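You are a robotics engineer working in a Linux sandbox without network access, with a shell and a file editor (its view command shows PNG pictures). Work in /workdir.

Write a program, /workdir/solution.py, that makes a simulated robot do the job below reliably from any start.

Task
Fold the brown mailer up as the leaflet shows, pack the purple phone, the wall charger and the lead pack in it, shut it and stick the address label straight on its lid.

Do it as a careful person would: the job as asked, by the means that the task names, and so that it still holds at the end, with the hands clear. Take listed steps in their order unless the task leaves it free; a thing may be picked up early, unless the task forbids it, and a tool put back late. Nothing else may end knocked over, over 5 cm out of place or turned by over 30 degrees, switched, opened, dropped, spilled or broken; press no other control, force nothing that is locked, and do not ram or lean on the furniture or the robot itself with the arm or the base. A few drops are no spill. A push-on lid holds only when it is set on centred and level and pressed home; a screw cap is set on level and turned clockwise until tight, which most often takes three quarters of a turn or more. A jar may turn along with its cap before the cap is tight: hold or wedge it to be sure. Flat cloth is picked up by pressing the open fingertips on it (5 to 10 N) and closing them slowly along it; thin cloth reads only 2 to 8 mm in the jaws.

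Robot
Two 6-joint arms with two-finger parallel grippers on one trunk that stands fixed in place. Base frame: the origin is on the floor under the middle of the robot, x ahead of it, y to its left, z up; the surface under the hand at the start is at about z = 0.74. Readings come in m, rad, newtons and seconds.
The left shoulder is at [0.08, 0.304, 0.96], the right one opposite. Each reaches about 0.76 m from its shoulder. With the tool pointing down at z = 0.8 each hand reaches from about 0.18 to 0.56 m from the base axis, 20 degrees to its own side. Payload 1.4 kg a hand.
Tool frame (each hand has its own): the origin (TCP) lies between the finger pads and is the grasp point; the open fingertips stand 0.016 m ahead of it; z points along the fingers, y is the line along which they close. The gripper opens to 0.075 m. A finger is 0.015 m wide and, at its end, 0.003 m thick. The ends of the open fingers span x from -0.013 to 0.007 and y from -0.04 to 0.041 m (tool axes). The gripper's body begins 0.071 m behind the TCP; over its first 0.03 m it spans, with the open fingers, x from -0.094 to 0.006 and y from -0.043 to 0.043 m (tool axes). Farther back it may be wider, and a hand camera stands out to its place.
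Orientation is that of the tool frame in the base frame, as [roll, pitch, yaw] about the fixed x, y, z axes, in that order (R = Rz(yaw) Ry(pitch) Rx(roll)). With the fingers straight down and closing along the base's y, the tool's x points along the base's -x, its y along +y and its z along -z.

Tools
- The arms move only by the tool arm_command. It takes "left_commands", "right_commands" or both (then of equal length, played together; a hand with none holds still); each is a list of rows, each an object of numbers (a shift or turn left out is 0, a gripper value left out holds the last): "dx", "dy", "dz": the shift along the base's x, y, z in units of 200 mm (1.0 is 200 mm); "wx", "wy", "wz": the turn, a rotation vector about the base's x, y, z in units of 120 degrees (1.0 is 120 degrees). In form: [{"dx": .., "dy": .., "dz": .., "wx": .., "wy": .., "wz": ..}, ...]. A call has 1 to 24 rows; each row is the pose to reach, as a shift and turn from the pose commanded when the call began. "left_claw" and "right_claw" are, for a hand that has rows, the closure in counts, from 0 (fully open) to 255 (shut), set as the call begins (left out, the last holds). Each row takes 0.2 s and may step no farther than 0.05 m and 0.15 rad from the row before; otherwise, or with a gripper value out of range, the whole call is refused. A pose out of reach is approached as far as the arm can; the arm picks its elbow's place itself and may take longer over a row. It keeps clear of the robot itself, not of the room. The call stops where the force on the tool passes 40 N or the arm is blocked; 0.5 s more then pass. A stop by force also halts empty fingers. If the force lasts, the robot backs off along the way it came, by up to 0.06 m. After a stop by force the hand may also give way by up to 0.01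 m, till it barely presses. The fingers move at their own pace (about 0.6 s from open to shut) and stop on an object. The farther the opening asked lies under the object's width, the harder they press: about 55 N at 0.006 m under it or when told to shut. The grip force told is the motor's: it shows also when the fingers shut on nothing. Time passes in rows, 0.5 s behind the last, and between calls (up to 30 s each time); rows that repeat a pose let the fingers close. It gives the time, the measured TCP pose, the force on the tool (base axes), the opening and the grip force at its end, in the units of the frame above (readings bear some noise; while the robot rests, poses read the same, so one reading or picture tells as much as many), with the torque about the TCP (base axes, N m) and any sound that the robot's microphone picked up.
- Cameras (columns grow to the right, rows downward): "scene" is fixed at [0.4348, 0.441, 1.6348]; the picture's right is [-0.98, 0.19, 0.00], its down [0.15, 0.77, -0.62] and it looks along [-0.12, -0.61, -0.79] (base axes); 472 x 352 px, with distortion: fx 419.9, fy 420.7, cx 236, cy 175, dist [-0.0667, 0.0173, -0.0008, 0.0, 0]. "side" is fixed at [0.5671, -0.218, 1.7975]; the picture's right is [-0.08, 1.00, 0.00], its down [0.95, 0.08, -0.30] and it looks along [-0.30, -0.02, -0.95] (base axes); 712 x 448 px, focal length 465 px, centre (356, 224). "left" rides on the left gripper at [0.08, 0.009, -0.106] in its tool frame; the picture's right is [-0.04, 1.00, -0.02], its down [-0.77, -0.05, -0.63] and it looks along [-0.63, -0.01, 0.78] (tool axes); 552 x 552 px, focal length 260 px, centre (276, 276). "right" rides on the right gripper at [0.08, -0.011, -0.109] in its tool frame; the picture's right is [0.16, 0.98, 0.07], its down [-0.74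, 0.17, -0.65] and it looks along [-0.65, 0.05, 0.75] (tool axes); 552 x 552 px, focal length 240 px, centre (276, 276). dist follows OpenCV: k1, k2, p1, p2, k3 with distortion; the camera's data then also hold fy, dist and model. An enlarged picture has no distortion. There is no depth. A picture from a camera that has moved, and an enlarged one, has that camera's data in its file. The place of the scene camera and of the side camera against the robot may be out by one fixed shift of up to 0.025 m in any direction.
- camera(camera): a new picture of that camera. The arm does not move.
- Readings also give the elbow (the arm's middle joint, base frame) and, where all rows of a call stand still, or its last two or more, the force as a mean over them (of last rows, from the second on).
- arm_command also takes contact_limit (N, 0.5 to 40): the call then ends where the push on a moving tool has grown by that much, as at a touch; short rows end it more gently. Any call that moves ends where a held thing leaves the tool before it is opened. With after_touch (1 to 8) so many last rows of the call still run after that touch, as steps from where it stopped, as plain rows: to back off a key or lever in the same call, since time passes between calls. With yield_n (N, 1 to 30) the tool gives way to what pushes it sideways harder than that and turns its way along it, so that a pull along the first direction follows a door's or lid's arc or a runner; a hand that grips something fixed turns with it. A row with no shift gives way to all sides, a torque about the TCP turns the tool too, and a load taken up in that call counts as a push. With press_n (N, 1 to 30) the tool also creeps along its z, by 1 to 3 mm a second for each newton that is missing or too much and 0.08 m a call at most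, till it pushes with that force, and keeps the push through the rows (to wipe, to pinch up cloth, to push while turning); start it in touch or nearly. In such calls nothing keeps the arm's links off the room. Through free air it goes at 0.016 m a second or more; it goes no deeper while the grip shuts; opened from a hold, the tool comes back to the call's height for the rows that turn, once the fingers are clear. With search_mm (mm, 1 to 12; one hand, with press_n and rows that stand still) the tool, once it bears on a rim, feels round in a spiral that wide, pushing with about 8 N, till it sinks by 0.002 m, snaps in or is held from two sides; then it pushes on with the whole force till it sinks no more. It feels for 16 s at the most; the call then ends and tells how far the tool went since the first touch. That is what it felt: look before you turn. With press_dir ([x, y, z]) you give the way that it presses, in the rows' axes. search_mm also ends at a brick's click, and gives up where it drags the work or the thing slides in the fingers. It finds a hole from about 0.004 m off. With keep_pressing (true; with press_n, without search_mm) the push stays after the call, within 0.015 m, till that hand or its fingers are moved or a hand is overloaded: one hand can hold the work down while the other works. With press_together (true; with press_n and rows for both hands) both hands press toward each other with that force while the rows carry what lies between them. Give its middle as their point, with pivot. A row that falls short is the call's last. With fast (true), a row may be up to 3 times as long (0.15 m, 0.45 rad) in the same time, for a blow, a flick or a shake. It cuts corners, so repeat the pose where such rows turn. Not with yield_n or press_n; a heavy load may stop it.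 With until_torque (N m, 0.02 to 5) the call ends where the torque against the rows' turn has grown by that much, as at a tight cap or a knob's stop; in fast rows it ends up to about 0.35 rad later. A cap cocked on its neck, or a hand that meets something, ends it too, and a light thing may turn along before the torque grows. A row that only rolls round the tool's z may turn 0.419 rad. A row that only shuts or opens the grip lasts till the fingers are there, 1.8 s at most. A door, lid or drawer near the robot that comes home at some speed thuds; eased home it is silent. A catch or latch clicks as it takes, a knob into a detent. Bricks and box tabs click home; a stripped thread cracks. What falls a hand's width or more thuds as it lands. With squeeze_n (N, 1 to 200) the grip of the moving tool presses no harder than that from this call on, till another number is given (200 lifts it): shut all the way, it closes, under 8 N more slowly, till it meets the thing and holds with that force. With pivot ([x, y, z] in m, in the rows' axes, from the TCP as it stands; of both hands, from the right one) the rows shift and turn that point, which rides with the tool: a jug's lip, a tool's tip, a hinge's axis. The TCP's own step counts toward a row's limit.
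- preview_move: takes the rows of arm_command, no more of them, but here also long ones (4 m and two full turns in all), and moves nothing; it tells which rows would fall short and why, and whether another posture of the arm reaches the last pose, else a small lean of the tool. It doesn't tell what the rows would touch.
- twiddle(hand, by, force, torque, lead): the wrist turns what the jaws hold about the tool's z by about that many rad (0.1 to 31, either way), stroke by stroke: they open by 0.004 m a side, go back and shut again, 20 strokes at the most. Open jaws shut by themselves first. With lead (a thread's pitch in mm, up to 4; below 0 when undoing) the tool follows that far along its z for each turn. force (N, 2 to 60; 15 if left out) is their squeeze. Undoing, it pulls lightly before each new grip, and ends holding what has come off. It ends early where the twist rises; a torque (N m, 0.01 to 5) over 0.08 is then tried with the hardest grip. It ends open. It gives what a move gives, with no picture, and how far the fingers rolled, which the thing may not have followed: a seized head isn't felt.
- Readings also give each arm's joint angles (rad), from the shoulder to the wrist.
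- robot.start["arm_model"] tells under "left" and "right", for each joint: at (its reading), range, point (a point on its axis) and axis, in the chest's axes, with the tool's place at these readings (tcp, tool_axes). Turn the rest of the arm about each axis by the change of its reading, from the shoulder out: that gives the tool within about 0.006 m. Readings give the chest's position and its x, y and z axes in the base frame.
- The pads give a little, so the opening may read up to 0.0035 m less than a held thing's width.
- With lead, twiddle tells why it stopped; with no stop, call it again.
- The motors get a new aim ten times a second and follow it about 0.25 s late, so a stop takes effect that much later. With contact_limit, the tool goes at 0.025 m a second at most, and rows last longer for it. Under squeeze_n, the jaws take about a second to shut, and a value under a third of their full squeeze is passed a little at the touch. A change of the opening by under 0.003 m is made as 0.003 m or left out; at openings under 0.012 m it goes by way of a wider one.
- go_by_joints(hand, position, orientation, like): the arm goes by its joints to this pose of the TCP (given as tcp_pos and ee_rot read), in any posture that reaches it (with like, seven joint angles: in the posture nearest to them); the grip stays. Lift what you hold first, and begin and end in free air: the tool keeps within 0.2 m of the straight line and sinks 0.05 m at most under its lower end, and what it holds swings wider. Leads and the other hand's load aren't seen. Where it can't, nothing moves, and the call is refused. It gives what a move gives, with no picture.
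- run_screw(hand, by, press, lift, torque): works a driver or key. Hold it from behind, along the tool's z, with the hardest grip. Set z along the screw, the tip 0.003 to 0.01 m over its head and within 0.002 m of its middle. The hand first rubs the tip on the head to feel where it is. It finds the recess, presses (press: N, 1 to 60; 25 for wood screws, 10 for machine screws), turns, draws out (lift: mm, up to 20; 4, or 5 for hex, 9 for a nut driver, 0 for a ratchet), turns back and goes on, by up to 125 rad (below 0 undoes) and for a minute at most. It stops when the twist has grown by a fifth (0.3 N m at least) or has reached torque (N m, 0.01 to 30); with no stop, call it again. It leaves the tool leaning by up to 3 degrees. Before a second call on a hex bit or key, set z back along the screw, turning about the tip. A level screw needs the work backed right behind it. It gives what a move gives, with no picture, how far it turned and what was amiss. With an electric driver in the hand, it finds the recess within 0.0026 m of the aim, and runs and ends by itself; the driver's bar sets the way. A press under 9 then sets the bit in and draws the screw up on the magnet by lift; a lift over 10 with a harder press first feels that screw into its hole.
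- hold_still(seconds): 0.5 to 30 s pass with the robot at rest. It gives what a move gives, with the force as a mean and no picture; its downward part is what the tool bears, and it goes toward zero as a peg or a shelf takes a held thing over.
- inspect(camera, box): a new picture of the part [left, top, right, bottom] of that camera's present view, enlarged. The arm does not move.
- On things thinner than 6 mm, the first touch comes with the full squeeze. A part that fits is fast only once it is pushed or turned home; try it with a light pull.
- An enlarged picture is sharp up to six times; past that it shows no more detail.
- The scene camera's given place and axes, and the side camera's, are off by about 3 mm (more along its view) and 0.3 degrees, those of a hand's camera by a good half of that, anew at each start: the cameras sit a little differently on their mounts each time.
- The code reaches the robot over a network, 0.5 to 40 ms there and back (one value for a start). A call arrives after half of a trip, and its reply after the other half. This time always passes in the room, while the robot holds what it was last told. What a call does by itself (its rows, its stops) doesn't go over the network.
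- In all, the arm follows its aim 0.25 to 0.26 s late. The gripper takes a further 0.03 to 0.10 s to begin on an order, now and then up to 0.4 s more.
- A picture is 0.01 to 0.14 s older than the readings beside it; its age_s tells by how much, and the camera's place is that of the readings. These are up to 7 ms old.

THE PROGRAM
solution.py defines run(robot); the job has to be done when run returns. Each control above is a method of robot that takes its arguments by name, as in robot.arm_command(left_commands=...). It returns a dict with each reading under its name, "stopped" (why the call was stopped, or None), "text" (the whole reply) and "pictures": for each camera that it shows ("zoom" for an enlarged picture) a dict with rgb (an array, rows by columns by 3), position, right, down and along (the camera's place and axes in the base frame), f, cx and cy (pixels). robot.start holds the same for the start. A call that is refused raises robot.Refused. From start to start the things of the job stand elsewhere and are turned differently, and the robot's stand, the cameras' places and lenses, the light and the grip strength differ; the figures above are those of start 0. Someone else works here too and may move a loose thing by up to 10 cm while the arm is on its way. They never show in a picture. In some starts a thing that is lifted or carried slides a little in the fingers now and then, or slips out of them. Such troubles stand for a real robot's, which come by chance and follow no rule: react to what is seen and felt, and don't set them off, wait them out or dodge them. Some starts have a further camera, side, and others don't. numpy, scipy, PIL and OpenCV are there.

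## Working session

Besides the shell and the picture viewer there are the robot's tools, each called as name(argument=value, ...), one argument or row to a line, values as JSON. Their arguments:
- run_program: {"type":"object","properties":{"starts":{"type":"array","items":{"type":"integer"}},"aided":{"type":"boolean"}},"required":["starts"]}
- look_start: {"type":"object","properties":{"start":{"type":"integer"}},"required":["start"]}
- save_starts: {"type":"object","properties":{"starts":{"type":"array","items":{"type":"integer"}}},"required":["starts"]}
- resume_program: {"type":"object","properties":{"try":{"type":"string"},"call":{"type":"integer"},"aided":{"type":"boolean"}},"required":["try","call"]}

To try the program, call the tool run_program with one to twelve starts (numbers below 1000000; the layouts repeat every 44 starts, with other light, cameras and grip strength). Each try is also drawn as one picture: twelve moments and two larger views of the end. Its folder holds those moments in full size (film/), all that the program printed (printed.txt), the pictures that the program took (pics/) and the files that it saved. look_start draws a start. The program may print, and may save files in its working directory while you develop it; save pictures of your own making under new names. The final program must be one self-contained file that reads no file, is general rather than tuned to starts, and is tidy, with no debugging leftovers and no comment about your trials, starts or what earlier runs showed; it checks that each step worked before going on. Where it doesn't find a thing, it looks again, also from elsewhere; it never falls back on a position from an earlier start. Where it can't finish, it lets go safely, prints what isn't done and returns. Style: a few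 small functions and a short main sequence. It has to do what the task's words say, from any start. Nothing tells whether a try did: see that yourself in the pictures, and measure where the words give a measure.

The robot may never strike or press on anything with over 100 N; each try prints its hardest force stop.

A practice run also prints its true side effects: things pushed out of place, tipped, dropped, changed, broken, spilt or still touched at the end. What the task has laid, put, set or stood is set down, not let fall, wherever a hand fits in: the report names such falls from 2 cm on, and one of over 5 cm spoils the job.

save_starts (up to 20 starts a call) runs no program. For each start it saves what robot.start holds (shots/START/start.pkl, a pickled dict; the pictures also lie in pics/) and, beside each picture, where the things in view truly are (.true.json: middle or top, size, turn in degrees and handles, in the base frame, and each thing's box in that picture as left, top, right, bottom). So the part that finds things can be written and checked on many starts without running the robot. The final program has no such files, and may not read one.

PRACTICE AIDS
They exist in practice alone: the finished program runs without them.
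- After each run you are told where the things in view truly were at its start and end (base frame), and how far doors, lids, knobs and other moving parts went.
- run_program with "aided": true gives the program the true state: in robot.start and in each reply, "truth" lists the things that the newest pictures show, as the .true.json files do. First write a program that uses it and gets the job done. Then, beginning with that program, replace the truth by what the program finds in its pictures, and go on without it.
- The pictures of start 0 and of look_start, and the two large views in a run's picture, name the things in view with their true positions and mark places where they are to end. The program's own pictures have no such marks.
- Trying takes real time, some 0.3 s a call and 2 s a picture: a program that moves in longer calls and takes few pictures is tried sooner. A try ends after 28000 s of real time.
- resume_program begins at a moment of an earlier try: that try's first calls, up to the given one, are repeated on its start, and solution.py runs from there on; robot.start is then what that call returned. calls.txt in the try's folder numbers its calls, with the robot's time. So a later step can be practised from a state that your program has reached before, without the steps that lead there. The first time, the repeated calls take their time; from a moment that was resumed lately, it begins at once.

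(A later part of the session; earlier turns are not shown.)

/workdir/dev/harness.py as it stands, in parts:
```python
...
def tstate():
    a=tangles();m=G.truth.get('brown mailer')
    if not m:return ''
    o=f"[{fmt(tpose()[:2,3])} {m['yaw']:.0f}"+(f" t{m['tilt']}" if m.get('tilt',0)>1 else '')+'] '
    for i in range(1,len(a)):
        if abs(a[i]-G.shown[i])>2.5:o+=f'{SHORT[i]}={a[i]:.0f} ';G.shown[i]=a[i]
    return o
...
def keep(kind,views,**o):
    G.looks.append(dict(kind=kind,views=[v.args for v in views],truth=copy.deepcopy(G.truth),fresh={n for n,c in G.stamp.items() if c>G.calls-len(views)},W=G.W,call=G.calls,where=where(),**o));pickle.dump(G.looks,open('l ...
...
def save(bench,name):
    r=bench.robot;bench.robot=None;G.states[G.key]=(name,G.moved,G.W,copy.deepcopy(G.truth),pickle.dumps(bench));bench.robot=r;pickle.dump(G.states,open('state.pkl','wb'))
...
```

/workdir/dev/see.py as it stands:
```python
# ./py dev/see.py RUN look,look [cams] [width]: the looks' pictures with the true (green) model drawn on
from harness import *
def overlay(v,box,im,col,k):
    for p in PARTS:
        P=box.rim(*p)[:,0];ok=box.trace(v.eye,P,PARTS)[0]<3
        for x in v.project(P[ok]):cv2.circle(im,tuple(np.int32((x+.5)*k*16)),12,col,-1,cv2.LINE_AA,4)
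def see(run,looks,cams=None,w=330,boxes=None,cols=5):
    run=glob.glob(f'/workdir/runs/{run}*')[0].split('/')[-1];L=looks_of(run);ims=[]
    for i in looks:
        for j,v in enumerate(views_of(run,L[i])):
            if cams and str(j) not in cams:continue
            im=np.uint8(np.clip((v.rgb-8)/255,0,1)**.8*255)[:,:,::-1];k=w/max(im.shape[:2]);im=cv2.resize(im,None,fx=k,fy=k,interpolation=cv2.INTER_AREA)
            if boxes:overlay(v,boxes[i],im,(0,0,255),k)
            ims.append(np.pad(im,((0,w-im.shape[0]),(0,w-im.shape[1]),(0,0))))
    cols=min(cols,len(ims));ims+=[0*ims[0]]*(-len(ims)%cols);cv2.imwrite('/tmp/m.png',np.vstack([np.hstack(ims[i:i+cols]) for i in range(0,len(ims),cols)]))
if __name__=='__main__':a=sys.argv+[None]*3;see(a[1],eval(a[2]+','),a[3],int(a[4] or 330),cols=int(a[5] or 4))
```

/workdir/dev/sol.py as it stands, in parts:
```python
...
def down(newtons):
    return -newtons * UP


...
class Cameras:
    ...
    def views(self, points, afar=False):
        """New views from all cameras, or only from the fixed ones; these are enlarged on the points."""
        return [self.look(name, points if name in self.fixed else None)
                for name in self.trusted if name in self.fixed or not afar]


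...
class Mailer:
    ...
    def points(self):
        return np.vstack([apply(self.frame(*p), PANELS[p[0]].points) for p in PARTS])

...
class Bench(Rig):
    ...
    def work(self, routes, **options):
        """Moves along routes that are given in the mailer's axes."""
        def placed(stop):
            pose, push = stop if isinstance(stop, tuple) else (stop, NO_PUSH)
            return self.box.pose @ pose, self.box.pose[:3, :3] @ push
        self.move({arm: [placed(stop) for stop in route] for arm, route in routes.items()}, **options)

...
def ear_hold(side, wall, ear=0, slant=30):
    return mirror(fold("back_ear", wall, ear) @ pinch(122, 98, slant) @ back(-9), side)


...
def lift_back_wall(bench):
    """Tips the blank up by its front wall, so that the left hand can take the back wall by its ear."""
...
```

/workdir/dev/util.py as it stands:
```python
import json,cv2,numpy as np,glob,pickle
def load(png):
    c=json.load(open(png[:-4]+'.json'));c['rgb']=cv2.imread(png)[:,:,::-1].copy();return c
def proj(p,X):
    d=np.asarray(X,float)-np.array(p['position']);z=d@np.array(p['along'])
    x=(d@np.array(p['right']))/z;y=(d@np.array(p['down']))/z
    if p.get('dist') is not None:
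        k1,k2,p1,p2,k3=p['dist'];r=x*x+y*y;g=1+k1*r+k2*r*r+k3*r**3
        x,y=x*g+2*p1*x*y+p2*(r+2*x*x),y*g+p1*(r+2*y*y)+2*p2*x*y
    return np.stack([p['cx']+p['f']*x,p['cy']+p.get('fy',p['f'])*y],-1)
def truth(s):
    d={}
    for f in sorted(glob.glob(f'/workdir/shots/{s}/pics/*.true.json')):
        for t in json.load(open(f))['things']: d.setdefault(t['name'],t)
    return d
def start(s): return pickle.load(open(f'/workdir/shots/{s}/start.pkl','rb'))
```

```bash
cd /workdir && cat src/91_walls.py; ./py dev/see.py 102_start118 24,25 0123 400 4
```

```text
# ---------------------------------------------------------------- front and back wall

def lift_front_edge(bench, tilt):
    """Wedges the front wall between the fingertips, crease to edge, and rolls it up off the table."""
    arm = bench.right
    bench.stand_by(bench.left)
    bench.approach({arm: edge_grip(40)}, 75)
    start = bench.box.angle("front")
    bench.work({arm: [edge_grip(8, tilt)]})
    bench.work({arm: [edge_grip(2, tilt), (edge_grip(0, tilt), down(15))]}, speed=20)
    first, last = (64, 60.7) if start < 4 else [58 * cos(start)] * 2
    for gap in sorted({64, first}, reverse=True):
        bench.grip(gap, arm)
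    bench.work({arm: [(edge_grip(-1, tilt + 3), down(15))]}, speed=25, settle=0)
    bench.work({arm: [(edge_grip(-1, a), down(15)) for a in (9, 20, 30, 43)]}, speed=40, settle=14, gap=last)
    bench.grip(75, arm)
    bench.work({arm: [(edge_grip(-1, 30), down(8)), (edge_grip(-1, 15), down(8)), edge_grip(2), edge_grip(40)]})
    bench.measure(front=start + 15)


def crease_front_wall(bench):
    """Pushes the lifted wall upright while the left hand pins the base, then folds it far over, for it springs back."""
    left, arm = bench.arms
    bench.approach({arm: edge_grip(65), left: dab(-1, -55, 0, 50)}, 70)
    start = bench.box.angle("front")
    bench.grip(1, left)
    bench.work({left: [dab(-1, -55, 0, 10), (dab(-1, -55, 0, 3), down(9))]}, speed=50)
    bench.work({arm: [shift(z=40) @ edge_push(start, 70, 12), edge_push(start, 70, 12)]})
    bench.work({arm: [(edge_push(angle, 70), 2 * Y_AXIS) for angle in np.linspace(start, 85, 6)]}, speed=30)
    for gap in (50, 30, 14, 0):
        bench.work({arm: [shift(z=4) @ edge_push(88, gap)]}, settle=0, gap=gap)
    bench.work({left: [dab(-1, -55, 0, 10), dab(-1, -75, 0, 70)]})
    bench.stand_by(left)
    bench.measure(front=90)
    require(bench.box.angle("front") > 60, "the front wall did not come up")
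    bench.box.pose = bench.spots["front crease"]
    bench.work({arm: [(front_twist(a), down(7)) for a in (105, 125, 145)]})
    flattened = shift(z=-3) @ turned_like(front_twist(145), front_twist(163))
    bench.work({arm: [(flattened, down(9))]}, settle=2, gap=7)
    bench.move({arm: [(arm.goal, arm.force * UP)]}, settle=16)
    bench.work({arm: [(front_twist(145), down(6))]})
    bench.grip(0, arm)
    bench.work({arm: [(front_twist(125), down(4)), (front_twist(110), down(4)), front_twist(90)]})
    bench.release(arm)
    bench.measure(front=86)


def raise_front_wall(bench):
    for tilt in (-1.2, -1.2, -2, -0.6, -1.6, -0.2, -2.7, -1.2, -1.2):
        if bench.box.angle("front") < 28:
            bring_blank(bench)
            lift_front_edge(bench, tilt)
    require(bench.box.angle("front") > 20, "the front wall could not be lifted")
    if bench.box.angle("front") < 70:
        crease_front_wall(bench)
    require(bench.box.angle("front") >= 70, "the front wall does not stand")


def steer(bench, spot, *arms):
    """Slides the mailer to a spot with the hands that hold it."""
    for _ in range(2):
        if apart(bench.box.pose, bench.spots[spot]) > 12:
            motion = bench.spots[spot] @ inv(bench.box.pose)
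            bench.move({arm: [shift(z=3) @ arm.goal, shift(z=3) @ motion @ arm.goal, (motion @ arm.goal, down(1.2))]
                        for arm in arms}, 50, settle=2)
            bench.box.pose = bench.spots[spot]
            bench.measure()


def retrieve(bench, spot):
    """Brings back a mailer that has got out of place, by its front wall and with whichever hand reaches that best."""
    def merit(way):
        poses = [shift(z=z) @ between(bench.box.pose, bench.spots[spot], t) for t, z in ((0, 45), (0, 0), (0.5, 0), (1, 0))]
        return min(bench.ease(way[0], pose @ way[1], 40) for pose in poses)

    grips = [fold("front", bench.box.angle("front")) @ pinch(x, -100, toward, camera)
             for x, toward, camera in product((-30, 30), (-50, -70, -90, -110, -130), (-90, 90))]
    arm, grip = max(product(bench.arms, grips), key=merit)
    bench.stand_by(**ASIDE)
    bench.approach({arm: shift(z=45) @ grip}, 40)
    bench.work({arm: [grip]})
    bench.grip_card(arm)
    steer(bench, spot, arm)
    bench.release(arm)
    bench.stand_by(arm)


def hold(bench, side, spot):
    """One hand pinches the front wall, takes the mailer to a spot and keeps it down there."""
    arm = bench.arm(side)
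    if bench.holder is not arm:
        if bench.holder:
            bench.release(bench.holder)
        wall = front_hold(side, bench.box.angle("front"))
        if min(bench.ease(arm, bench.box.pose @ pose, 40) for pose in (above(wall), wall)) < -2:
            retrieve(bench, spot)
        bench.approach({arm: above(wall)}, 40)
        bench.work({arm: [wall]})
        bench.grip_card(arm)
        bench.holder = arm
    bench.box.pose = bench.spots[spot]
    bench.work({arm: [front_hold(side)]}, speed=50, settle=2)
    bench.work({arm: [(front_hold(side), down(12))]})
    bench.measure(front=87)
    require(apart(bench.box.pose, bench.spots[spot]) < 45, "the mailer did not come along with the hand")


def lift_back_wall(bench):
    """Tips the blank up by its front wall, so that the left hand can take the back wall by its ear."""
    left, right = bench.arms
    hold(bench, 1, "back lift")
    held = inv(bench.box.pose) @ right.goal
    ear = tipped(13) @ ear_hold(-1, 0, 20, -8)
    bench.go(left, bench.box.pose @ ear @ back(60), 60)
    bench.work({right: [tipped(4) @ held, tipped(13) @ held]})
    bench.work({left: [ear]})
    bench.grip_card(left)
    stops = ((10, 30, 25, 5), (5, 60, 18, 22), (0, 90, 0, 30))
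    bench.work({right: [tipped(stop[0]) @ held for stop in stops],
                left: [(tipped(stop[0]) @ ear_hold(-1, *stop[1:]), down(4)) for stop in stops]}, speed=70)
    bench.release(right)
    bench.work({right: [shift(150, -30, 80) @ held]}, speed=150)
    bench.measure(back=(88, 0))
    require(bench.box.angle("back") > 60, "the back wall did not come up")


def take_back_ear(bench, side):
    arm = bench.arm(side)
    ear = ear_hold(side, bench.box.angle("back"), bench.box.angle("back_ear", side), 34)
    bench.approach({arm: above(ear)}, 50)
    bench.work({arm: [ear]})
    bench.grip_card(arm)


def raise_back_wall(bench):
    left = bench.left
    if bench.box.angle("back") >= 72 or bench.box.angle("back_ear", -1) > 45:
        return
    if bench.box.angle("back") < 35:
        lift_back_wall(bench)
    else:
        take_back_ear(bench, -1)
    bench.box.pose = bench.spots["back crease"]
    bench.work({left: [(ear_hold(-1, *stop), down(8)) for stop in ((110, -5), (135, -18), (153, -30))]}, settle=18)
    bench.work({left: [(ear_hold(-1, 135, -20), down(7)), (ear_hold(-1, 110, -15), down(4)), ear_hold(-1, 86, -12)]})
    bench.measure(-1, back=85, back_ear=-12, wing=-10)
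    steer(bench, "handing over", left)
    bench.release(left)
    bench.measure()
    require(bench.box.angle("back") >= 72, "the back wall does not stand")


# ---------------------------------------------------------------- ears and side walls

def fold_ear(bench, side, panel):
    arm = bench.arm(side)
    there, away = ear_sweep(side, 1 if panel == "back_ear" else -1)
    for _ in range(3):
        if bench.box.angle(panel, side) >= 73:
            return
        bench.go(arm, bench.box.pose @ there[0], 1)
        bench.work({arm: there}, settle=18)
        bench.work({arm: away})
        bench.measure(side, **{panel: 85})
    require(bench.box.angle(panel, side) >= 73, f"a {arm.name} ear does not stay in")


def lean_lid_back(bench):
    """Gets the lid's wings out of the side wall's way."""
    if bench.box.angle("back") + bench.box.angle("lid") > 80:
        bench.go(bench.right, bench.box.pose @ lid_push(30), 1)
        bench.work({bench.right: [lid_push(angle) for angle in (0, -20, -38)]}, settle=8)
        bench.work({bench.right: [lid_push(10)]})
        bench.measure(lid=-17)


def lift_side_flap(bench, side, pivot):
    """Tilts the mailer to get the fingers under its side flap, stands that up and bends its upper half inward."""
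    arm, holder = bench.arm(side), bench.holder
    held = inv(bench.box.pose) @ holder.goal
    bench.go(arm, bench.box.pose @ roller(side, (250, -5, 60), 55), 1)
    bench.work({holder: [turn(Y_AXIS, -6.5 * side, (-pivot * side, 0, 0)) @ held]})
    bench.work({arm: [roller(side, (240, -5, 25), 55), roller(side, (195, -5, 14), 55)]})
    bench.work({holder: [(fold("front", -5) @ held, down(12))]})
    bench.work({arm: [under_flap(side, 28, 9, 5, 52), under_flap(side, 50, 7, 5, 35)]})
    bench.work({arm: [under_flap(side, 68, 6, 2, 28, 66), under_flap(side, 88, 8, 2, 25, 66)]}, speed=120, gap=66)
    bench.work({holder: [(fold("front", 4) @ held, down(12))],
                arm: [(under_flap(side, 90, *stop, 66), down(force))
                      for force, stop in enumerate([(14, 2, 22), (28, 1, 15), (38, 0, 8)])]})
    bench.work({holder: [(fold("front", 1) @ held, down(7))]})
    bench.measure(side, outer=(90, 0), top=(50, 0), inner=(20, 0))


def catch_side_wall(bench, side):
    """Stands up a side wall that has sprung open after it was rolled."""
    def behind(angle, off=0):
        return roller(side, apply(fold("outer", angle), (140, -5, -off)), np.clip(105 - angle, 20, 55), -56)

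    arm, start = bench.arm(side), bench.box.angle("outer", side)
    bench.go(arm, bench.box.pose @ shift(30 * side, 0, 35) @ behind(start, 14), 56)
    bench.work({arm: [behind(start, 14)]})
    bench.work({arm: [(behind(angle), -2 * side * X_AXIS) for angle in np.linspace(start, 90, 5)]}, speed=40)
    bench.measure(side, outer=(88, start))


def raise_side_wall(bench, side, pivot):
    if bench.box.roll(side) > 75:
        catch_side_wall(bench, side)
    else:
        lift_side_flap(bench, side, pivot)
    require(bench.box.angle("outer", side) > 70, f"the {bench.arm(side).name} side wall did not come up")


def hold_back_wall_upright(bench):
    """If the back wall leans out, its ear is in the left inner wall's way; if it leans in, its corner is."""
    right, twist = bench.right, 93
    steer(bench, "left roll", *bench.arms)
    bench.release(right)
    take_back_ear(bench, 1)
    for _ in range(4):
        upright = turned_like(ear_hold(1, twist, 0, 34), ear_hold(1, 87, 0, 34))
        bench.work({right: [(upright, down(5))]}, speed=30, settle=3)
        bench.measure(back=87)
        if 84.5 < bench.box.angle("back") < 89:
            break
        twist += np.clip(0.7 * (87 - bench.box.angle("back")), -5, 5)


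def roll_in(bench, side):
    """Rolls the inner wall down, pinches it to the outer one and rocks it till its tabs find their slots."""
    def stop(point, lean, force):
        return {arm: [(roller(side, point, lean, 0, 41), down(force))]}

    arm = bench.arm(side)
    for gap, *pose in ((50, (72, 2, 46), 0, 2), (50, (73, 5, 31), 0, 2.5), (35, (78, 5, 28), -3, 1.5),
                       (27, (81, 5, 26), -5, 1), (17, (86, 2, 25), -5, 0), (9, (89, 2, 27), -3, 0)):
        bench.work(stop(*pose), speed=30, settle=3, gap=gap)
    bench.grip(0, arm, settle=7, squeeze_n=4)
    bench.work(stop((89, 2, 25), -8, 5), speed=30, settle=3)
    bench.work(stop((88, 2, 26), -3, 1), speed=30, settle=3, gap=13, squeeze_n=200)
    bench.release(arm, retreat=0)
    bench.work({arm: [roller(side, (88, 0, 90), 0)]})
    bench.measure(side, outer=(90, 50), top=(90, 50), inner=(90, 55))
    require(bench.box.is_rolled(side), f"the {arm.name} side wall does not stay rolled in")


def click_in(bench, side):
    """Presses on the rolled wall till its tabs click into the base."""
    arm = bench.arm(side)
    for y, force in ((-10, 8), (0, 11), (-25, 11), (-10, 14)):
        if bench.clicks < 2:
            bench.go(arm, bench.box.pose @ wall_press(side, y, 90), 1)
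            bench.work({arm: [wall_press(side, y, 70)]}, settle=3)
            bench.work({arm: [(wall_press(side, y, 64), down(force))]}, speed=20, settle=2)
            bench.work({arm: [wall_press(side, y, 90)]})
    require(bench.clicks, f"the {arm.name} side wall did not click in")
    bench.box.latched.append(side)
    bench.clicks = 0


def fold_left_side(bench):
    if -1 in bench.box.latched:
        return
    hold(bench, 1, "left side")
    if not bench.box.is_rolled(-1):
        fold_ear(bench, -1, "back_ear")
        fold_ear(bench, -1, "front_ear")
        raise_side_wall(bench, -1, 219)
        hold_back_wall_upright(bench)
        roll_in(bench, -1)
    click_in(bench, -1)
    bench.release(bench.right)


def fold_right_side(bench):
    if 1 not in bench.box.latched:
        hold(bench, -1, "right side")
        lean_lid_back(bench)
        if not bench.box.is_rolled(1):
            fold_ear(bench, 1, "back_ear")
            fold_ear(bench, 1, "front_ear")
            raise_side_wall(bench, 1, 92)
            roll_in(bench, 1)
        click_in(bench, 1)
    bench.stand_by(bench.right)


def place_for_packing(bench):
    if bench.holder or apart(bench.box.pose, bench.spots["packing"]) > 40:
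        hold(bench, -1, "packing")
        bench.release(bench.left)
```

View /tmp/m.png

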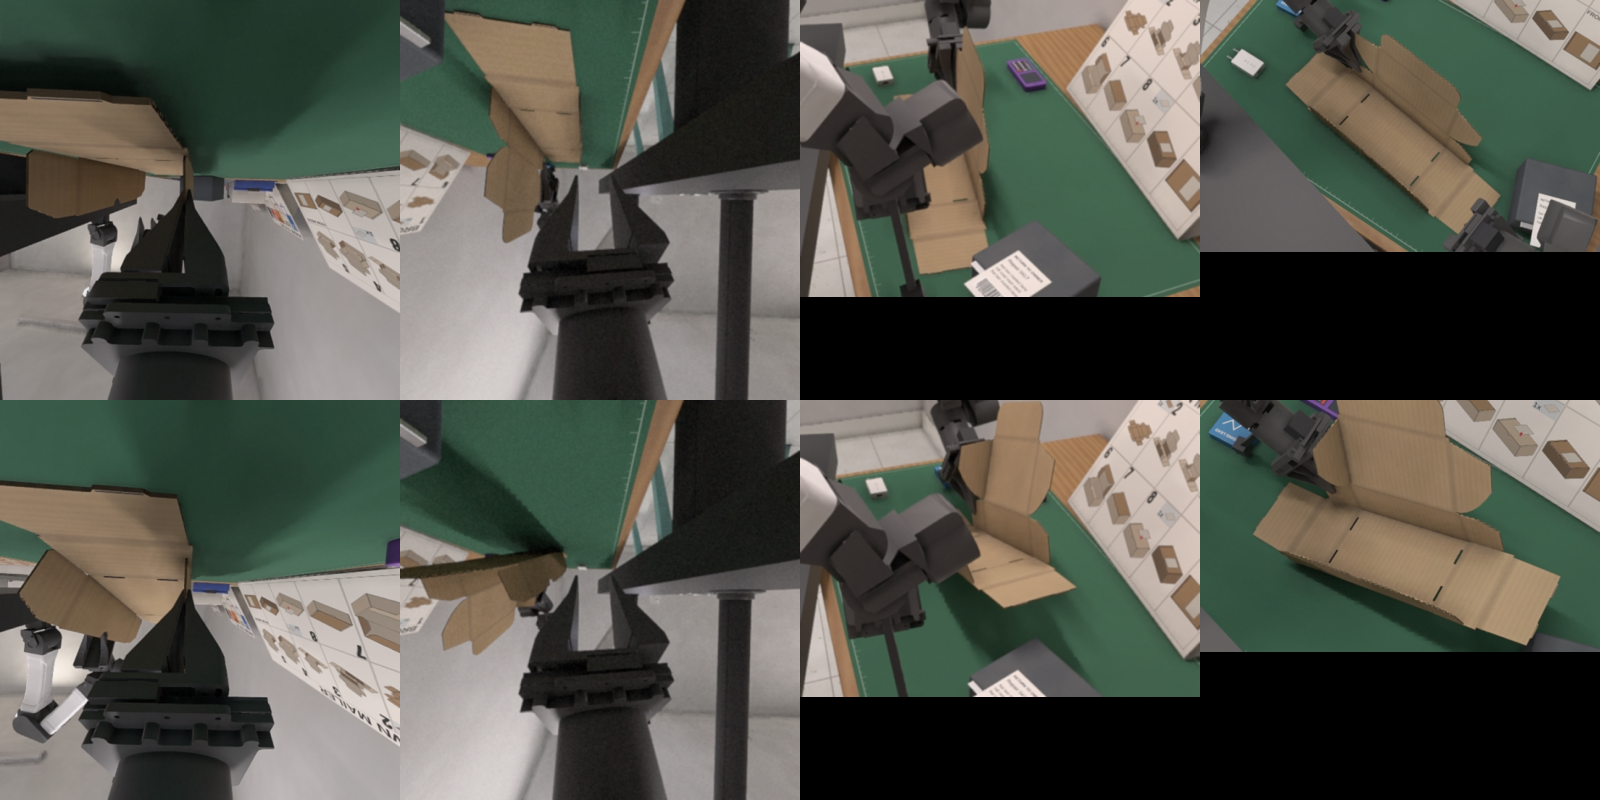

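```bash
cd /workdir && grep -hE "raise_back(9|10) " runs/1*/log.txt runs/09*/log.txt | sed -E 's,^(#[0-9]+) [a-z_.]*/,\1 ,' | cut -c1-130 | tail -24; ls runs/102_start118/film; sed -n 215,225p runs/102_start118/calls.txt | cut -c1-200; cat src/7_poses.py
```

```text
#336 raise_back9 [393 -9 -96 t12] |r g1/58 f0 -1 1 p66 -54 39
#337 raise_back10 [392 -8 -95 t12] |l g60/0 f-1 1 0 p-108 102 26
#450 raise_back9 [393 -8 -96 t16] F=81 lbe=-8 ro=5 |r g1/58 f0 -1 1 p67 -53 45
#451 raise_back10 [392 -10 -96 t15] lbe=-17 |l g60/0 f1 1 0 p-121 99 34
#307 raise_back9 [361 9 -97 t13] |r g1/59 f-1 0 0 p64 -50 40
#308 raise_back10 [360 10 -97 t13] |l g60/0 f0 1 0 p-116 102 24
#239 raise_back9 [326 -33 -92 t12] |r g2/50 f-2 0 0 p62 -53 41
#240 raise_back10 [324 -32 -92 t13] |l g60/0 f0 1 0 p-116 97 25
#333 raise_back9 [389 -10 -92 t12] |r g2/52 f0 -1 1 p66 -57 41
#334 raise_back10 [387 -9 -92 t12] |l g60/0 f-1 1 1 p-110 96 27
#432 raise_back9 [388 -6 -92 t16] F=80 rt=4 ri=4 |r g2/52 f-1 0 1 p69 -56 46
#433 raise_back10 [387 -6 -92 t16] |l g60/0 f-2 0 1 p-111 91 32
#241 raise_back9 [346 53 -92 t13] |r g1/53 f-3 0 -1 p69 -50 39
#242 raise_back10 |l g60/0 f1 1 0 p-117 97 24
#398 raise_back9 [346 67 -92 t14] ri=4 |r g1/54 f1 -1 2 p80 -52 45
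#399 raise_back10 [345 67 -92 t15] |l g60/0 f-1 0 1 p-122 110 31
#319 raise_back9 [303 -16 -86] B=147 L=3 lbe=-26 lw=-35 |l g1/53 f1 6 -12 p-115 43 27
#320 raise_back10 [351 -6 -79] B=88 lbe=-17 lw=-26 |l g1/53 f1 -1 -1 p-113 73 38
#235 raise_back9 [362 -35 -89] B=148 lbe=-26 |l g1/59 f1 6 -11 p-116 24 31
#236 raise_back10 [386 -25 -85] B=87 lbe=-13 |l g1/58 f1 0 -1 p-119 63 43
#237 raise_back9 [316 -18 -89] B=147 lbe=-26 |l g1/56 f2 6 -12 p-120 35 27
#238 raise_back10 [360 -9 -82] B=87 lbe=-15 |l g1/56 f0 -1 0 p-120 65 36
#264 raise_back9 [316 -16 -91] B=146 lbe=-24 lw=-14 |l g1/60 f2 7 -13 p-117 29 28
#265 raise_back10 [350 -2 -89] B=88 lbe=-8 lw=-2 |l g1/60 f0 -1 0 p-120 62 37
00_0s.png
01_22s.png
02_53s.png
03_74s.png
04_102s.png
05_154s.png
06_192s.png
07_227s.png
08_285s.png
09_340s.png
10_498s.png
11_581s.png
215 332.1 s inspect
216 332.1 s inspect
217 332.2 s inspect
218 332.2 s inspect
219 340.3 s arm_command
220 342.4 s arm_command
221 345.0 s arm_command
222 345.0 s inspect
223 345.0 s inspect
224 345.1 s inspect
225 345.1 s inspect
# ---------------------------------------------------------------- the hands' poses, in the mailer's axes

def mirror(pose, side):
    return np.diag([side, 1, 1, 1]) @ pose @ np.diag([1, side, 1, 1])


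def pinch(x, y, toward, camera=-90):
    """A hand that lies in the flat blank's plane, with the card between its fingers."""
    return hand((x, y, MID), toward + camera, 90, toward)


def back(distance):
    return shift(z=-distance)


def above(pose):
    """Where a slanting hand starts from to pinch an upright wall."""
    return shift(z=30) @ pose @ back(40)


def turned_like(other, pose):
    return frame(other[:3, :3], pose[:3, 3])


def edge_grip(height, tilt=0):
    """One fingertip on the front crease, the other on the table before the front wall's edge."""
    return turn(-X_AXIS, tilt, (0, -50, 0)) @ hand((50, -85.5, height + 3), 0, 40, 0)


def edge_push(angle, gap, short=0):
    """Open fingers, with the outer one's pad against the edge of the slanting front wall."""
    return hand((50, gap / 2 - short - 56 - 62 * cos(angle), max(62 * sin(angle) - 22, 6)), 0, 40, 0)


def front_twist(angle, height=45):
    return fold("front", angle) @ pinch(50, -56 - height, -50, 90)


def front_hold(side, angle=87):
    return mirror(fold("front", angle) @ pinch(55, -101, -41, 90), side)


def tipped(angle):
    """Tips the blank over its right rear edge."""
    return turn((-83, 163, 0), angle, (219, 40, 0))


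def ear_hold(side, wall, ear=0, slant=30):
    return mirror(fold("back_ear", wall, ear) @ pinch(122, 98, slant) @ back(-9), side)


def ear_sweep(side, end):
    """Shut fingers that push an ear round nearly onto its wall, passing under the lid's wing, and leave upward."""
    if end > 0:
        stops = [(0, 36, 43, -25, 18), (30, 11, 43, -38, 16), (60, 6, 40, -50, 16), (85, 5, 36, -60, 19),
                 (110, 4, 32, -70, 22), (130, 3, 32, -78, 22), (152, 2, 33, -85, 21)]
    else:
        stops = [(angle, off, 20, 0, 28) for angle, off in ((0, 20), (30, 8), (60, 6), (85, 5), (110, 4), (130, 4), (148, 3))]

    def beside(angle, off, lean, toward, height, radius=42):
        x, y = radius * cos(angle) + off * sin(angle), off * cos(angle) - radius * sin(angle)
        return mirror(hand((88.4 + x, end * (58 + y), height), -158, lean, toward), side)
    there = [beside(*stops[0][:4], 45, 80)] + [beside(*stop) for stop in stops]
    return there, [beside(*stop[:4], 28) for stop in stops[-2:1:-1]] + [beside(*stops[2][:4], 85, 50)]


def roller(side, point, lean, gap=0, slant=37):
    """A hand that closes across the side wall, with its inner finger at a point."""
    return mirror(shift(*point) @ turn(Y_AXIS, lean) @ hand((0, 0, 0), -90, slant, -90) @ shift(y=-gap / 2), side)


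def under_flap(side, outer, top, off, lean, gap=0):
    return roller(side, apply(fold("inner", outer, top, top), (197, -5, -off)), lean, gap)


def wall_press(side, y, height):
    """Shut fingers whose ends lie across the rolled wall's top."""
    return mirror(hand((88, y, height), 0, 8, -90), side)


def lid_push(angle):
    return hand(apply(fold("lid", 86, angle), (55, 215, 6)), -140, 35, -60)


def wing_hold(side, lid, wing):
    return mirror(fold("wing", 88, lid, wing) @ pinch(118, 184, 22), side)


def wing_fork(side, lid, x, out, swivel, gap):
    """Open fingers from the side: one on the wing, this far out from the lid, the other behind it."""
    return mirror(fold("lid", 88, lid) @ shift(x, 192, out) @ turn(Y_AXIS, swivel) @ pinch(0, 0, 22) @ shift(y=-gap / 2), side)


def tuck_hold(lid, tuck):
    return fold("tuck", 89, lid, tuck) @ pinch(35, 262, 50)


def tuck_fork(lid, tuck, out=0):
    """Fingers 42 mm apart that cradle the corner between lid and tuck flap."""
    depth = 30 * sin(tuck)
    swivel = np.degrees(np.arccos((depth + 1) / 42))
    corner = fold("lid", 89, lid) @ shift(0, 229 + 30 * cos(tuck) + out, depth)
    return corner @ turn(X_AXIS, -swivel) @ pinch(0, 0, 22 + lid / 6) @ shift(y=-21)


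def backstop(y, x=-5, height=45):
    return hand((x, y, height), 180, 50, 172)


def dab(side, x, y, height):
    return hand((x, y, height), -120, 15, -25) if side > 0 else hand((x, y, height), 200, 35, 165)


def grasp(lean):
    """In a thing's own axes: the hand that takes it across its width."""
    return hand((0, 0, -3.5), 0, lean, 0)


def in_box(side, height):
    return shift(0, 6, height) @ turn(UP, 90 - 90 * side)


def label_hold(swing, camera, elevation, y=0, z=0):
    """In the label's axes: the hand that pinches its near end, moved ahead and up."""
    return shift(y=-30) @ turn(UP, swing) @ hand((0, y, z), camera, 90 - elevation, -90)
```

```bash
cd /workdir && cat > dev/x1.py <<'E'
print({k:fmt([*v[:2,3],yaw(v)]) for k,v in bench.spots.items()})
left=bench.left
lift_back_wall(bench)
save(bench,'lifted');print('== #',G.moved)
bench.box.pose = bench.spots["back crease"]
for stop in ((110, -5), (135, -18), (153, -30)):
    bench.work({left: [(ear_hold(-1, *stop), down(8))]}, settle=2)
    keep('x',bench.cameras.views(bench.box.points()));print(len(G.looks)-1,tstate())
E
./do "EXP 'x1'"
```

```text
(no output)
```

resume_program(
  try="102_start118",
  call=188,
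  aided=true,
)

```text
start 118: the program ran to its end; ended at 340 s after 41 calls; force stops 0; side effects: mailer left back ear is still touched; mailer left dust is still touched; picture: runs/103_start118/film.png
truly, at the start (base frame, m): brown mailer middle [0.235, 0.097, 0.737], turned -80.0 degrees; purple phone middle [0.491, 0.331, 0.744], turned -79.0 degrees; brown mailer inside top [0.239, 0.098, 0.738], turned -80.0 degrees; wall charger middle [0.25, 0.412, 0.744], turned 158.0 degrees; lead pack middle [0.392, 0.44, 0.744], turned 106.0 degrees; address label middle [0.402, -0.199, 0.811], turned -60.0 degrees; brown mailer right outer wall middle [0.256, -0.023, 0.737], turned to -0.0 degrees (shut 90.0, open 0.0); brown mailer right wall top middle [0.262, -0.056, 0.737], turned to 0.0 degrees (shut 90.0, open 0.0); brown mailer right back ear middle [0.339, 0.001, 0.737], turned to 0.0 degrees (shut 90.0, open 0.0); brown mailer right inner wall middle [0.268, -0.088, 0.737], turned to 0.0 degrees (shut 90.0, open 0.0); brown mailer right front ear middle [0.171, -0.029, 0.737], turned to -0.0 degrees (shut 90.0, open 0.0); brown mailer back wall middle [0.321, 0.112, 0.737], turned to -0.0 degrees (shut 90.0, open 0.0); brown mailer front wall middle [0.15, 0.082, 0.737], turned to -0.0 degrees (shut 90.0, open 0.0); brown mailer right lid wing middle [0.425, 0.023, 0.737], turned to 0.0 degrees (shut 90.0, open 0.0); brown mailer left inner wall middle [0.203, 0.282, 0.737], turned to 0.0 degrees (shut 90.0, open 0.0); brown mailer lid middle [0.406, 0.127, 0.737], turned to -0.0 degrees (shut 90.0, open 0.0)
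truly, at the end (base frame, m): brown mailer middle [0.341, 0.085, 0.737], turned -88.0 degrees; purple phone middle [0.541, 0.381, 0.744], turned -168.0 degrees; brown mailer inside top [0.345, 0.085, 0.738], turned -88.0 degrees; wall charger middle [0.235, 0.413, 0.744], turned 103.0 degrees; lead pack middle [0.392, 0.44, 0.744], turned 106.0 degrees; address label middle [0.402, -0.199, 0.811], turned -60.0 degrees; brown mailer left back ear middle [0.373, 0.199, 0.76], turned to -12.9 degrees (shut 90.0, open 0.0); brown mailer left outer wall middle [0.336, 0.207, 0.737], turned to 0.0 degrees (shut 90.0, open 0.0); brown mailer left wall top middle [0.335, 0.241, 0.737], turned to 1.2 degrees (shut 90.0, open 0.0); brown mailer left inner wall middle [0.334, 0.273, 0.739], turned to 1.3 degrees (shut 90.0, open 0.0); brown mailer left lid wing middle [0.295, 0.173, 0.81], turned to 73.3 degrees (shut 90.0, open 0.0); brown mailer left front ear middle [0.274, 0.196, 0.766], turned to -1.6 degrees (shut 90.0, open 0.0); brown mailer right lid wing middle [0.32, -0.021, 0.823], turned to 1.2 degrees (shut 90.0, open 0.0); brown mailer back wall middle [0.372, 0.086, 0.757], turned to 140.8 degrees (shut 90.0, open 0.0); brown mailer right front ear middle [0.282, -0.03, 0.766], turned to -1.2 degrees (shut 90.0, open 0.0); brown mailer lid middle [0.318, 0.085, 0.822], turned to -16.5 degrees (shut 90.0, open 0.0)
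truly, parts that move: brown mailer right outer wall turns from 90 (shut) to 0 (open) degrees: -0 at the start, -0 to 1.3 on the way, 1.3 at the end; brown mailer right wall top turns from 90 (shut) to 0 (open) degrees: 0 at the start, -0.1 to 0.3 on the way, 0.2 at the end; brown mailer right back ear turns from 90 (shut) to 0 (open) degrees: 0 at the start, 0 to 0.1 on the way, 0.1 at the end; brown mailer right inner wall turns from 90 (shut) to 0 (open) degrees: 0 at the start, 0 to 0.1 on the way, 0.1 at the end; brown mailer right front ear turns from 90 (shut) to 0 (open) degrees: -0 at the start, -11.4 to -0 on the way, -1.2 at the end; brown mailer back wall turns from 90 (shut) to 0 (open) degrees: -0 at the start, -1.8 to 140.8 on the way, 140.8 at the end; brown mailer front wall turns from 90 (shut) to 0 (open) degrees: -0 at the start, -0 to 146.4 on the way, 85.2 at the end; brown mailer right lid wing turns from 90 (shut) to 0 (open) degrees: 0 at the start, 0 to 1.2 on the way, 1.2 at the end
```

```bash
cd /workdir && cut -c1-330 runs/103_start118/log.txt | grep -v "hold1\|lift_back_1[13]"; ./py dev/see.py 103_start118 3,4,5 013 430 3
```

```text
resumed 102_start118 raise_front_wall 188 0.21
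{'front lift': '330 100 -65', 'front crease': '320 100 -85', 'back lift': '330 100 -85', 'back crease': '420 100 -60', 'handing over': '440 80 -60', 'left side': '420 140 -75', 'left roll': '440 160 -90', 'right side': '350 -40 -95', 'packing': '350 20 -95', 'lid': '380 40 -90'}
#189 lift_back/hold9 go [315 102 -84] F=85 |r g40/0 f0 0 0 p85 -63 101
#193 lift_back/hold9 LOOK0 [315 102 -84] : e0 -0 -1  q0.82 ~
#203 /lift_back_7 [337 93 -85 t13] |r g1/55 f-1 -1 0 p64 -55 40
#204 /lift_back_8 [335 93 -85 t13] |l g60/0 f-1 1 1 p-108 99 24
#205 /lift_back_9 [336 94 -85 t12] F=89 lbe=20 |l g1/55 f0 0 0 p-107 99 21
#210 /lift_back_14 B=88 |r g30/0 f-3 0 -3 p204 -77 127
#214 /lift_back_15 LOOK2 [327 98 -85] : e-0 -2 -1 ri-4 q0.72 ~
== # 210
#215  [333 78 -86 t2] B=99 lbe=19 lw=12 |l g1/55 f5 8 -16 p-114 45 34
3 [333 78 -86 t2] 
#220  [335 78 -87] B=124 L=-29 lbe=4 lw=58 |l g1/55 f6 8 -16 p-120 38 25
4 [335 78 -87] 
#225  [339 79 -88] B=141 L=-16 lbe=-13 lw=73 |l g1/55 f4 7 -14 p-120 37 24
5 [339 79 -88] 
== #225 EXP 'x1' t340 [339 79 -88] 
```

View /tmp/m.png

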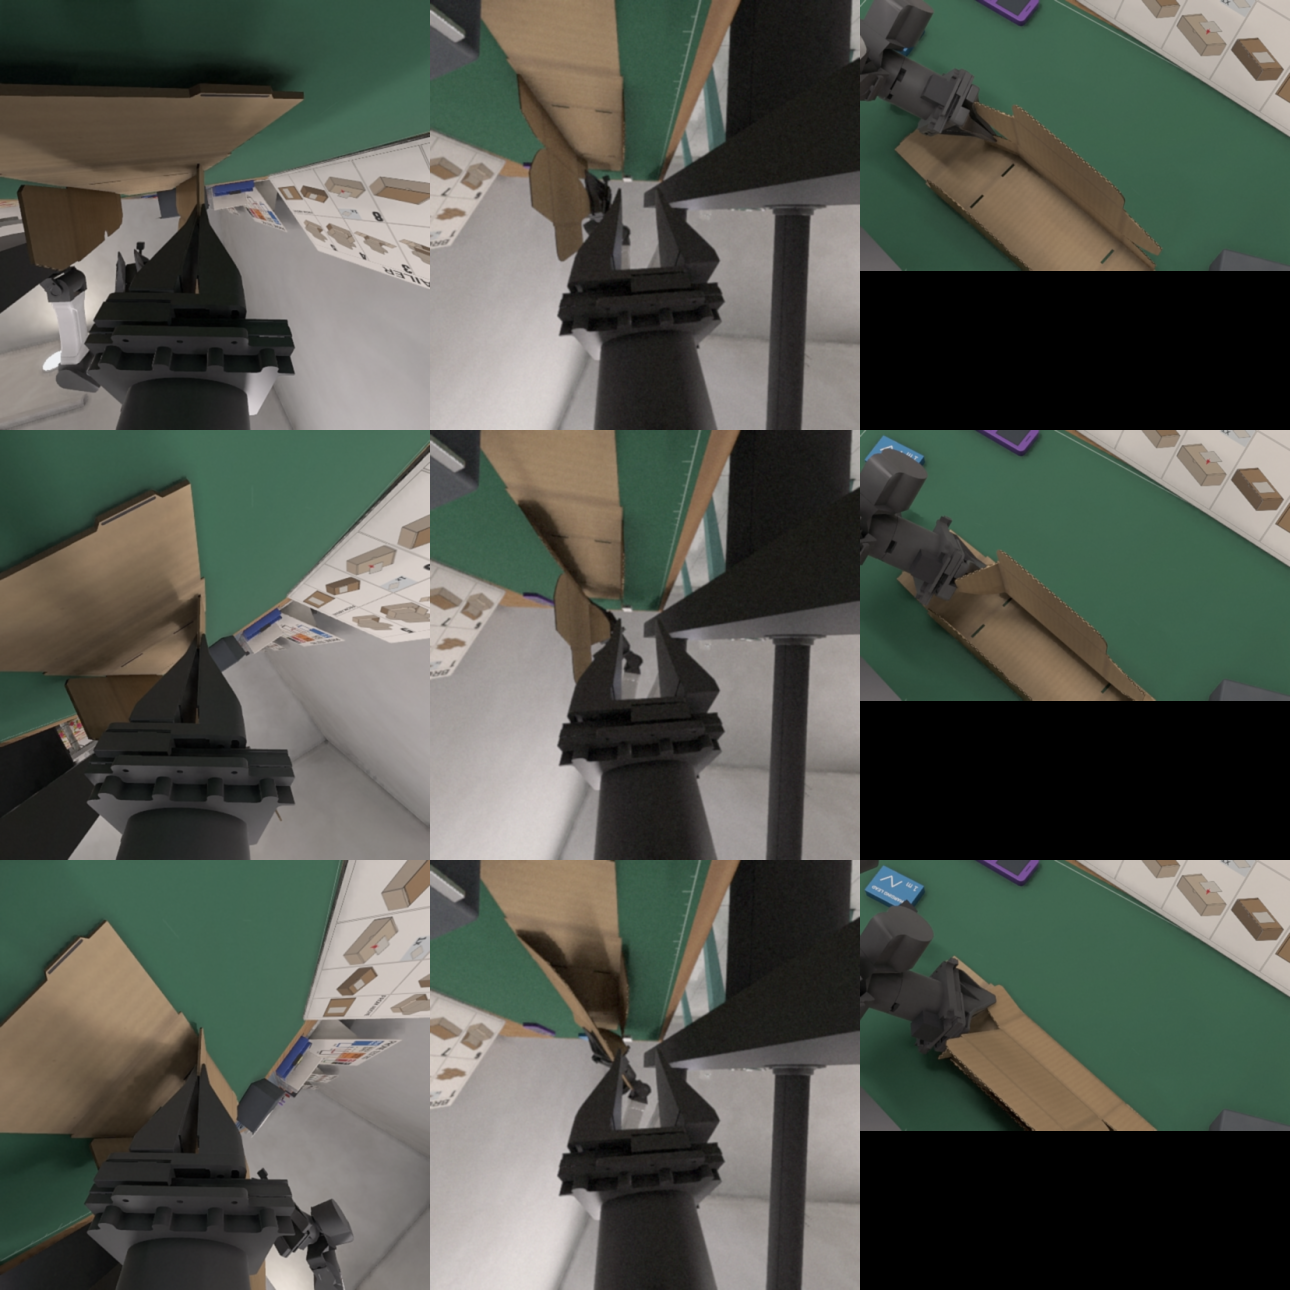

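```bash
cd /workdir && cat dev/dry2.py; ls dev shots | head -100 | tr '\n' ' '
```

```text
# kinematic dry run of the built program: ./py dev/dry2.py "steps" starts...
from lay2 import *
import sol,harness,traceback,time,io,contextlib,os
from harness import where
os.chdir('/tmp');seen={};N=[0,0]
def raised(b):P=b.box.points();return P[P[:,2]>b.table+10]
def warn(kind,val):
    k=kind+' '+where().split('/')[-1]
    seen[k]=min(val,seen.get(k,999))
def play(self,paths,settle=1,gap=None,**o):
    for a in paths:
        if gap is not None:a.gap=48 if o.get("squeeze_n")==9 else max(gap,1)
    n=max(map(len,paths.values()));N[0]+=1;N[1]+=.2*(n+settle)+.5
    for i in sorted({*range(0,n,2),n-1}):
        for a,p in paths.items():
            a.command(*p[min(i,len(p)-1)]);a.q=a.wanted
        (c,r),(d,s)=[a.balls(a.q,a.gap) for a in self.arms];D=norm(c[:,None]-d,axis=2)-r[:,None]-s
        if D.min()<8:warn('HANDS',D.min())
        if min(D[-10:].min(),D[:,-10:].min())<20:warn('ARMS',min(D[-10:].min(),D[:,-10:].min()))
        for a in paths:
            c,r=a.balls(a.aim,a.gap);m=(off_body(c)-r).min()
            if m<16:warn('BEAM'+a.name[0],m)
            c,r=a.balls(a.q,a.gap);m=(self.fixtures.query(c)[0]-r).min()
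            if m<2 and 'take_label' not in where():warn('FIX'+a.name[0],m)
            if self.mat is None:
                m=(distance(c,block(FEET[self.st%44]@turn(Y_AXIS,15)@shift(z=160),0,420,320,step=25))-r).min()
                if m<35:warn('LEAF'+a.name[0],m)
            m=(c[:,2]-r-self.table)[20:38].min()
            if m<4:warn('TABLE'+a.name[0],m)
            if self.items and not any(w in where() for w in('carry','rake')):
                m=(distance(c,np.vstack(self.item_points()))-r).min()
                if m<2:warn('ITEM'+a.name[0],m)
            if self.box and any(w in where() for w in('carry','rake','take_label')) and len(raised(self)):
                m=(distance(c,raised(self))-r).min()
                if m<3:warn('BOX'+a.name[0],m)
    for a in paths:a.aim=a.q
    self.clicks+='click_in' in where()
Rig.play=play;Mailer.track=lambda s,v,t,g:setattr(s,'angles',g[0]) or 1;Cameras.views=lambda *a:[];harness.keep=lambda *a,**k:0
def dry(st,text):
    l=layout(st);where_is=dict(l['items']);seen.clear();N[:]=0,0;ev=[]
    class Rb:start=util.start(st)
    b=Bench(Rb());b.st=st;b.needed=np.zeros((0,3));sol.find_mat=lambda *a:(1,l['mat']);sol.find_leaflet=lambda *a:np.vstack([block(FEET[st%44]@turn(Y_AXIS,15)@shift(z=160),0,420,320),block(FEET[st%44]@shift(55),110,450,0)]);sol.find_label=lambda *a:(2,l['label']);sol.locate_blank=lambda b:b.stand_by() or l['box']
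    for a in b.arms:a.mount=shift(*a.points[0])@nudge(np.r_[0,0,0,0,-.012,0])@shift(*-a.points[0])
    sol.sight_blank=lambda C,n,B:inv(l['box'])@C.pose(n);sol.calibrate=lambda C,s,B:(B,np.zeros(len(s)))
    def spot(b,v,n,*a):b.items[n]=where_is[n]=b.items.get(n,where_is[n]);return True
    sol.spot_item=spot;sol.spot_label=lambda b,a,*x,**k:(2,a);sol.from_above=lambda *a:np.ones(1);Cameras.look=lambda *a:0
    def note(n):
        f=ORIG.setdefault(n,getattr(sol,n))
        def g(*a):
            r=f(*a);where_is.update(b.items);ev.append(n[0] if n!='carry' else a[2].name[0].upper());return r
        g.__code__=g.__code__.replace(co_firstlineno=f.__code__.co_firstlineno);setattr(sol,n,g)
    for n in('rake','carry','slide_along'):note(n)
    for k,v in PATCH.items():setattr(sol,k,v)
    t=time.time();err=''
    try:
        for s in text.split(';'):
            name,*args=s.strip().split(' ',1);eval(f"{name}(b,{''.join(args)})",vars(sol),dict(b=b))
    except Trouble as e:
        f=[x for x in traceback.extract_tb(e.__traceback__) if x.lineno>harness.STEP0][-1];err=f'!{str(e)[:42]} @{f.name}{f.lineno-getattr(sol,f.name,fp).__code__.co_firstlineno}'
    except Exception:err=traceback.format_exc().replace('^','').replace('~','')[-250:]
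    b.err=err;print(st,''.join(ev),'; '.join(f'{k} {v:.0f}' for k,v in sorted(seen.items(),key=lambda i:i[1])[:4]),err,flush=True);return b
def quick(b):
    f=f'/tmp/spots{b.st}.pkl';b.box=Mailer(layout(b.st)['box']);b.table=b.box.pose[2,3];map_room(b);find_items(b)
    if not os.path.exists(f) or os.path.getmtime(f)<os.path.getmtime('/workdir/src/8_planning.py'):plan_spots(b);pickle.dump(b.spots,open(f,'wb'))
    b.spots=pickle.load(open(f,'rb'))
sol.quick=quick;_fp=sol.free_places
def fp(b,n,needed):b.needed=needed;return _fp(b,n,needed)
sol.free_places=fp
FEET=pickle.load(open("/workdir/dev/feet.pkl","rb"));ORIG={};PATCH={}
PREP='calibrate_on_blank;map_room;find_items;plan_spots'
ALL=PREP+';raise_front_wall;raise_back_wall;fold_left_side;fold_right_side;place_for_packing;pack;fold_wings;fold_tuck;shut_lid;stick_label'
if __name__=='__main__':
    text=sys.argv[1].replace('PREP',PREP).replace('ALL',ALL)
    from multiprocessing import Pool
    def one(st):b=dry(st,text);return b.err and draw(st,b.box,b.items,b.needed)
    with Pool(2) as p:sheet([i for i in p.map(one,[int(a) for a in sys.argv[2:]] or range(44),1) if len(i)] or [canvas()])
dev: __pycache__ ang.py clear.py clr.py core.py dbg.py dry.py dry2.py ed.py evaltrack.py fake.py feet.pkl flatfit.py harness.py kin.py lab.py lab2.py lay2.py layouts.py mailer.py main1.py maps.py mats.pkl matview.py mont.py optsweep.py ov.py precal.pkl precal.py reach.py retrack.py see.py seel.py shape.py shotsurvey.py sol.py spots.py steps.py steps_063.py util.py x1.py  shots: 0 1 10 11 12 13 14 15 16 17 18 19 2 20 21 22 23 24 25 26 27 28 29 3 30 31 32 33 34 35 36 37 38 39 4 40 41 42 43 44 45 46 47 48 49 5 50 51 52 53 54 55 56 57 58 59 
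```

```bash
cd /workdir && cat dev/lay2.py | head -50; cat dev/spots.py | head -30
```

```text
from sol import *
import util,pickle,sys
M=pickle.load(open('/workdir/dev/mats.pkl','rb'))
TN={'phone':('purple phone',90),'lead pack':('lead pack',0),'charger':('wall charger',0)}
def layout(st):
    T=util.truth(st);P=lambda n,d=0:shift(*np.array(T[n]['centre'])*1e3)@turn(UP,T[n]['yaw']+d)
    return dict(box=shift(z=-.8)@P('brown mailer'),mat=M[st%44],label=P('address label'),items={n:P(*a) for n,a in TN.items()},T=T)
K=.19;SZ=(150,235)
def canvas():return np.full(SZ+(3,),255,np.uint8)
def px(p):return np.int32(np.c_[(560-p[:,1])*K,(900-p[:,0])*K]*16)
def poly(im,p,c):cv2.fillPoly(im,[px(p)],c,cv2.LINE_AA,4)
def rect(P,a,b):return apply(P,np.array([(-1,-1,0),(1,-1,0),(1,1,0),(-1,1,0)])*(a/2,b/2,0))
def drawbox(im,box,c=(120,170,210)):
    for p,s in PARTS:
        o=np.array(OUTLINES[p]);o=np.vstack([o,o[::-1]*(-1,1)]) if p in SPINE else o
        poly(im,apply(box.frame(p,s),np.insert(o,2,0,1)),c)
COL={'phone':(200,0,160),'lead pack':(0,160,0),'charger':(0,0,255)}
def draw(st,box=None,items=None,pts=np.zeros((0,3))):
    l=layout(st);im=canvas();poly(im,rect(l['mat'],*MAT),(225,235,225));[cv2.circle(im,tuple(p),20,(170,200,255),-1,8,4) for p in px(pts)];drawbox(im,box or Mailer(l['box']))
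    poly(im,rect(l['label']@shift(0,41),120,118),(60,60,60));poly(im,rect(l['label'],60,85),(200,200,200))
    for n,t in l['T'].items():
        if 'leaf' in n or 'stand' in n:poly(im,rect(shift(*np.array(t['centre'])*1e3)@turn(UP,t['yaw']),*np.maximum(np.array(t['size'][:2])*1e3,10)),(255,100,0))
    for n,P in(items or l['items']).items():poly(im,rect(P,*ITEMS[n][1:3]),COL[n])
    for y in(300,-300):cv2.circle(im,tuple(px(np.array([[60,y]]))[0]),int(520*K*16),(0,0,0),1,cv2.LINE_AA,4)
    cv2.circle(im,tuple(px(np.array([[385,0]]))[0]),32,(0,0,0),-1,cv2.LINE_AA,4)
    cv2.putText(im,str(st),(2,14),0,.5,(0,0,0));im[-1]=0;im[:,-1]=0;return im
def sheet(ims,n=7):
    ims=ims+[canvas()]*(-len(ims)%n);cv2.imwrite('/tmp/m.png',np.vstack([np.hstack(ims[i:i+n]) for i in range(0,len(ims),n)]))
if __name__=='__main__':sheet([draw(s) for s in range(44)]);print([n for n in layout(0)['T'] if 'mailer' not in n])
from lay2 import *
import sol,time
def bench_of(st):
    class Rb:start=util.start(st)
    b=Bench(Rb());l=layout(st);b.box=Mailer(l['box']);b.table=l['box'][2,3];b.overview=lambda **k:[]
    for a in b.arms:a.mount=shift(*a.points[0])@nudge(np.r_[0,0,0,0,-.012,0])@shift(*-a.points[0])
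    sol.find_mat=lambda *a:(1,l['mat']);sol.find_label=lambda *a:(2,l['label']);map_room(b);b.items=l['items'];return b
if __name__=='__main__':
  S=stages()
  for st in map(int,sys.argv[1:]):
    b=bench_of(st);t=time.time();plan_spots(b);o=''
    for n,B in b.spots.items():
        P,H=S[n];e=[b.ease(b.arm(s),B@p,*r) for s,p,*r in H]+[b.fixtures.query(apply(B,P))[0].min()-8,b.inside_mat(apply(B,[(x,P[:,1].min(),0) for x in(0,60)])).min()]
        i=np.argmin(e);o+=f"|{B[0,3]:.0f},{B[1,3]:.0f},{yaw(B):.0f}"+(f" {min(e):.0f}@{i if i<len(H) else 'fm'[i-len(H)]}" if min(e)<10 else '')
    print(st,f'{time.time()-t:.0f}s',o)
```

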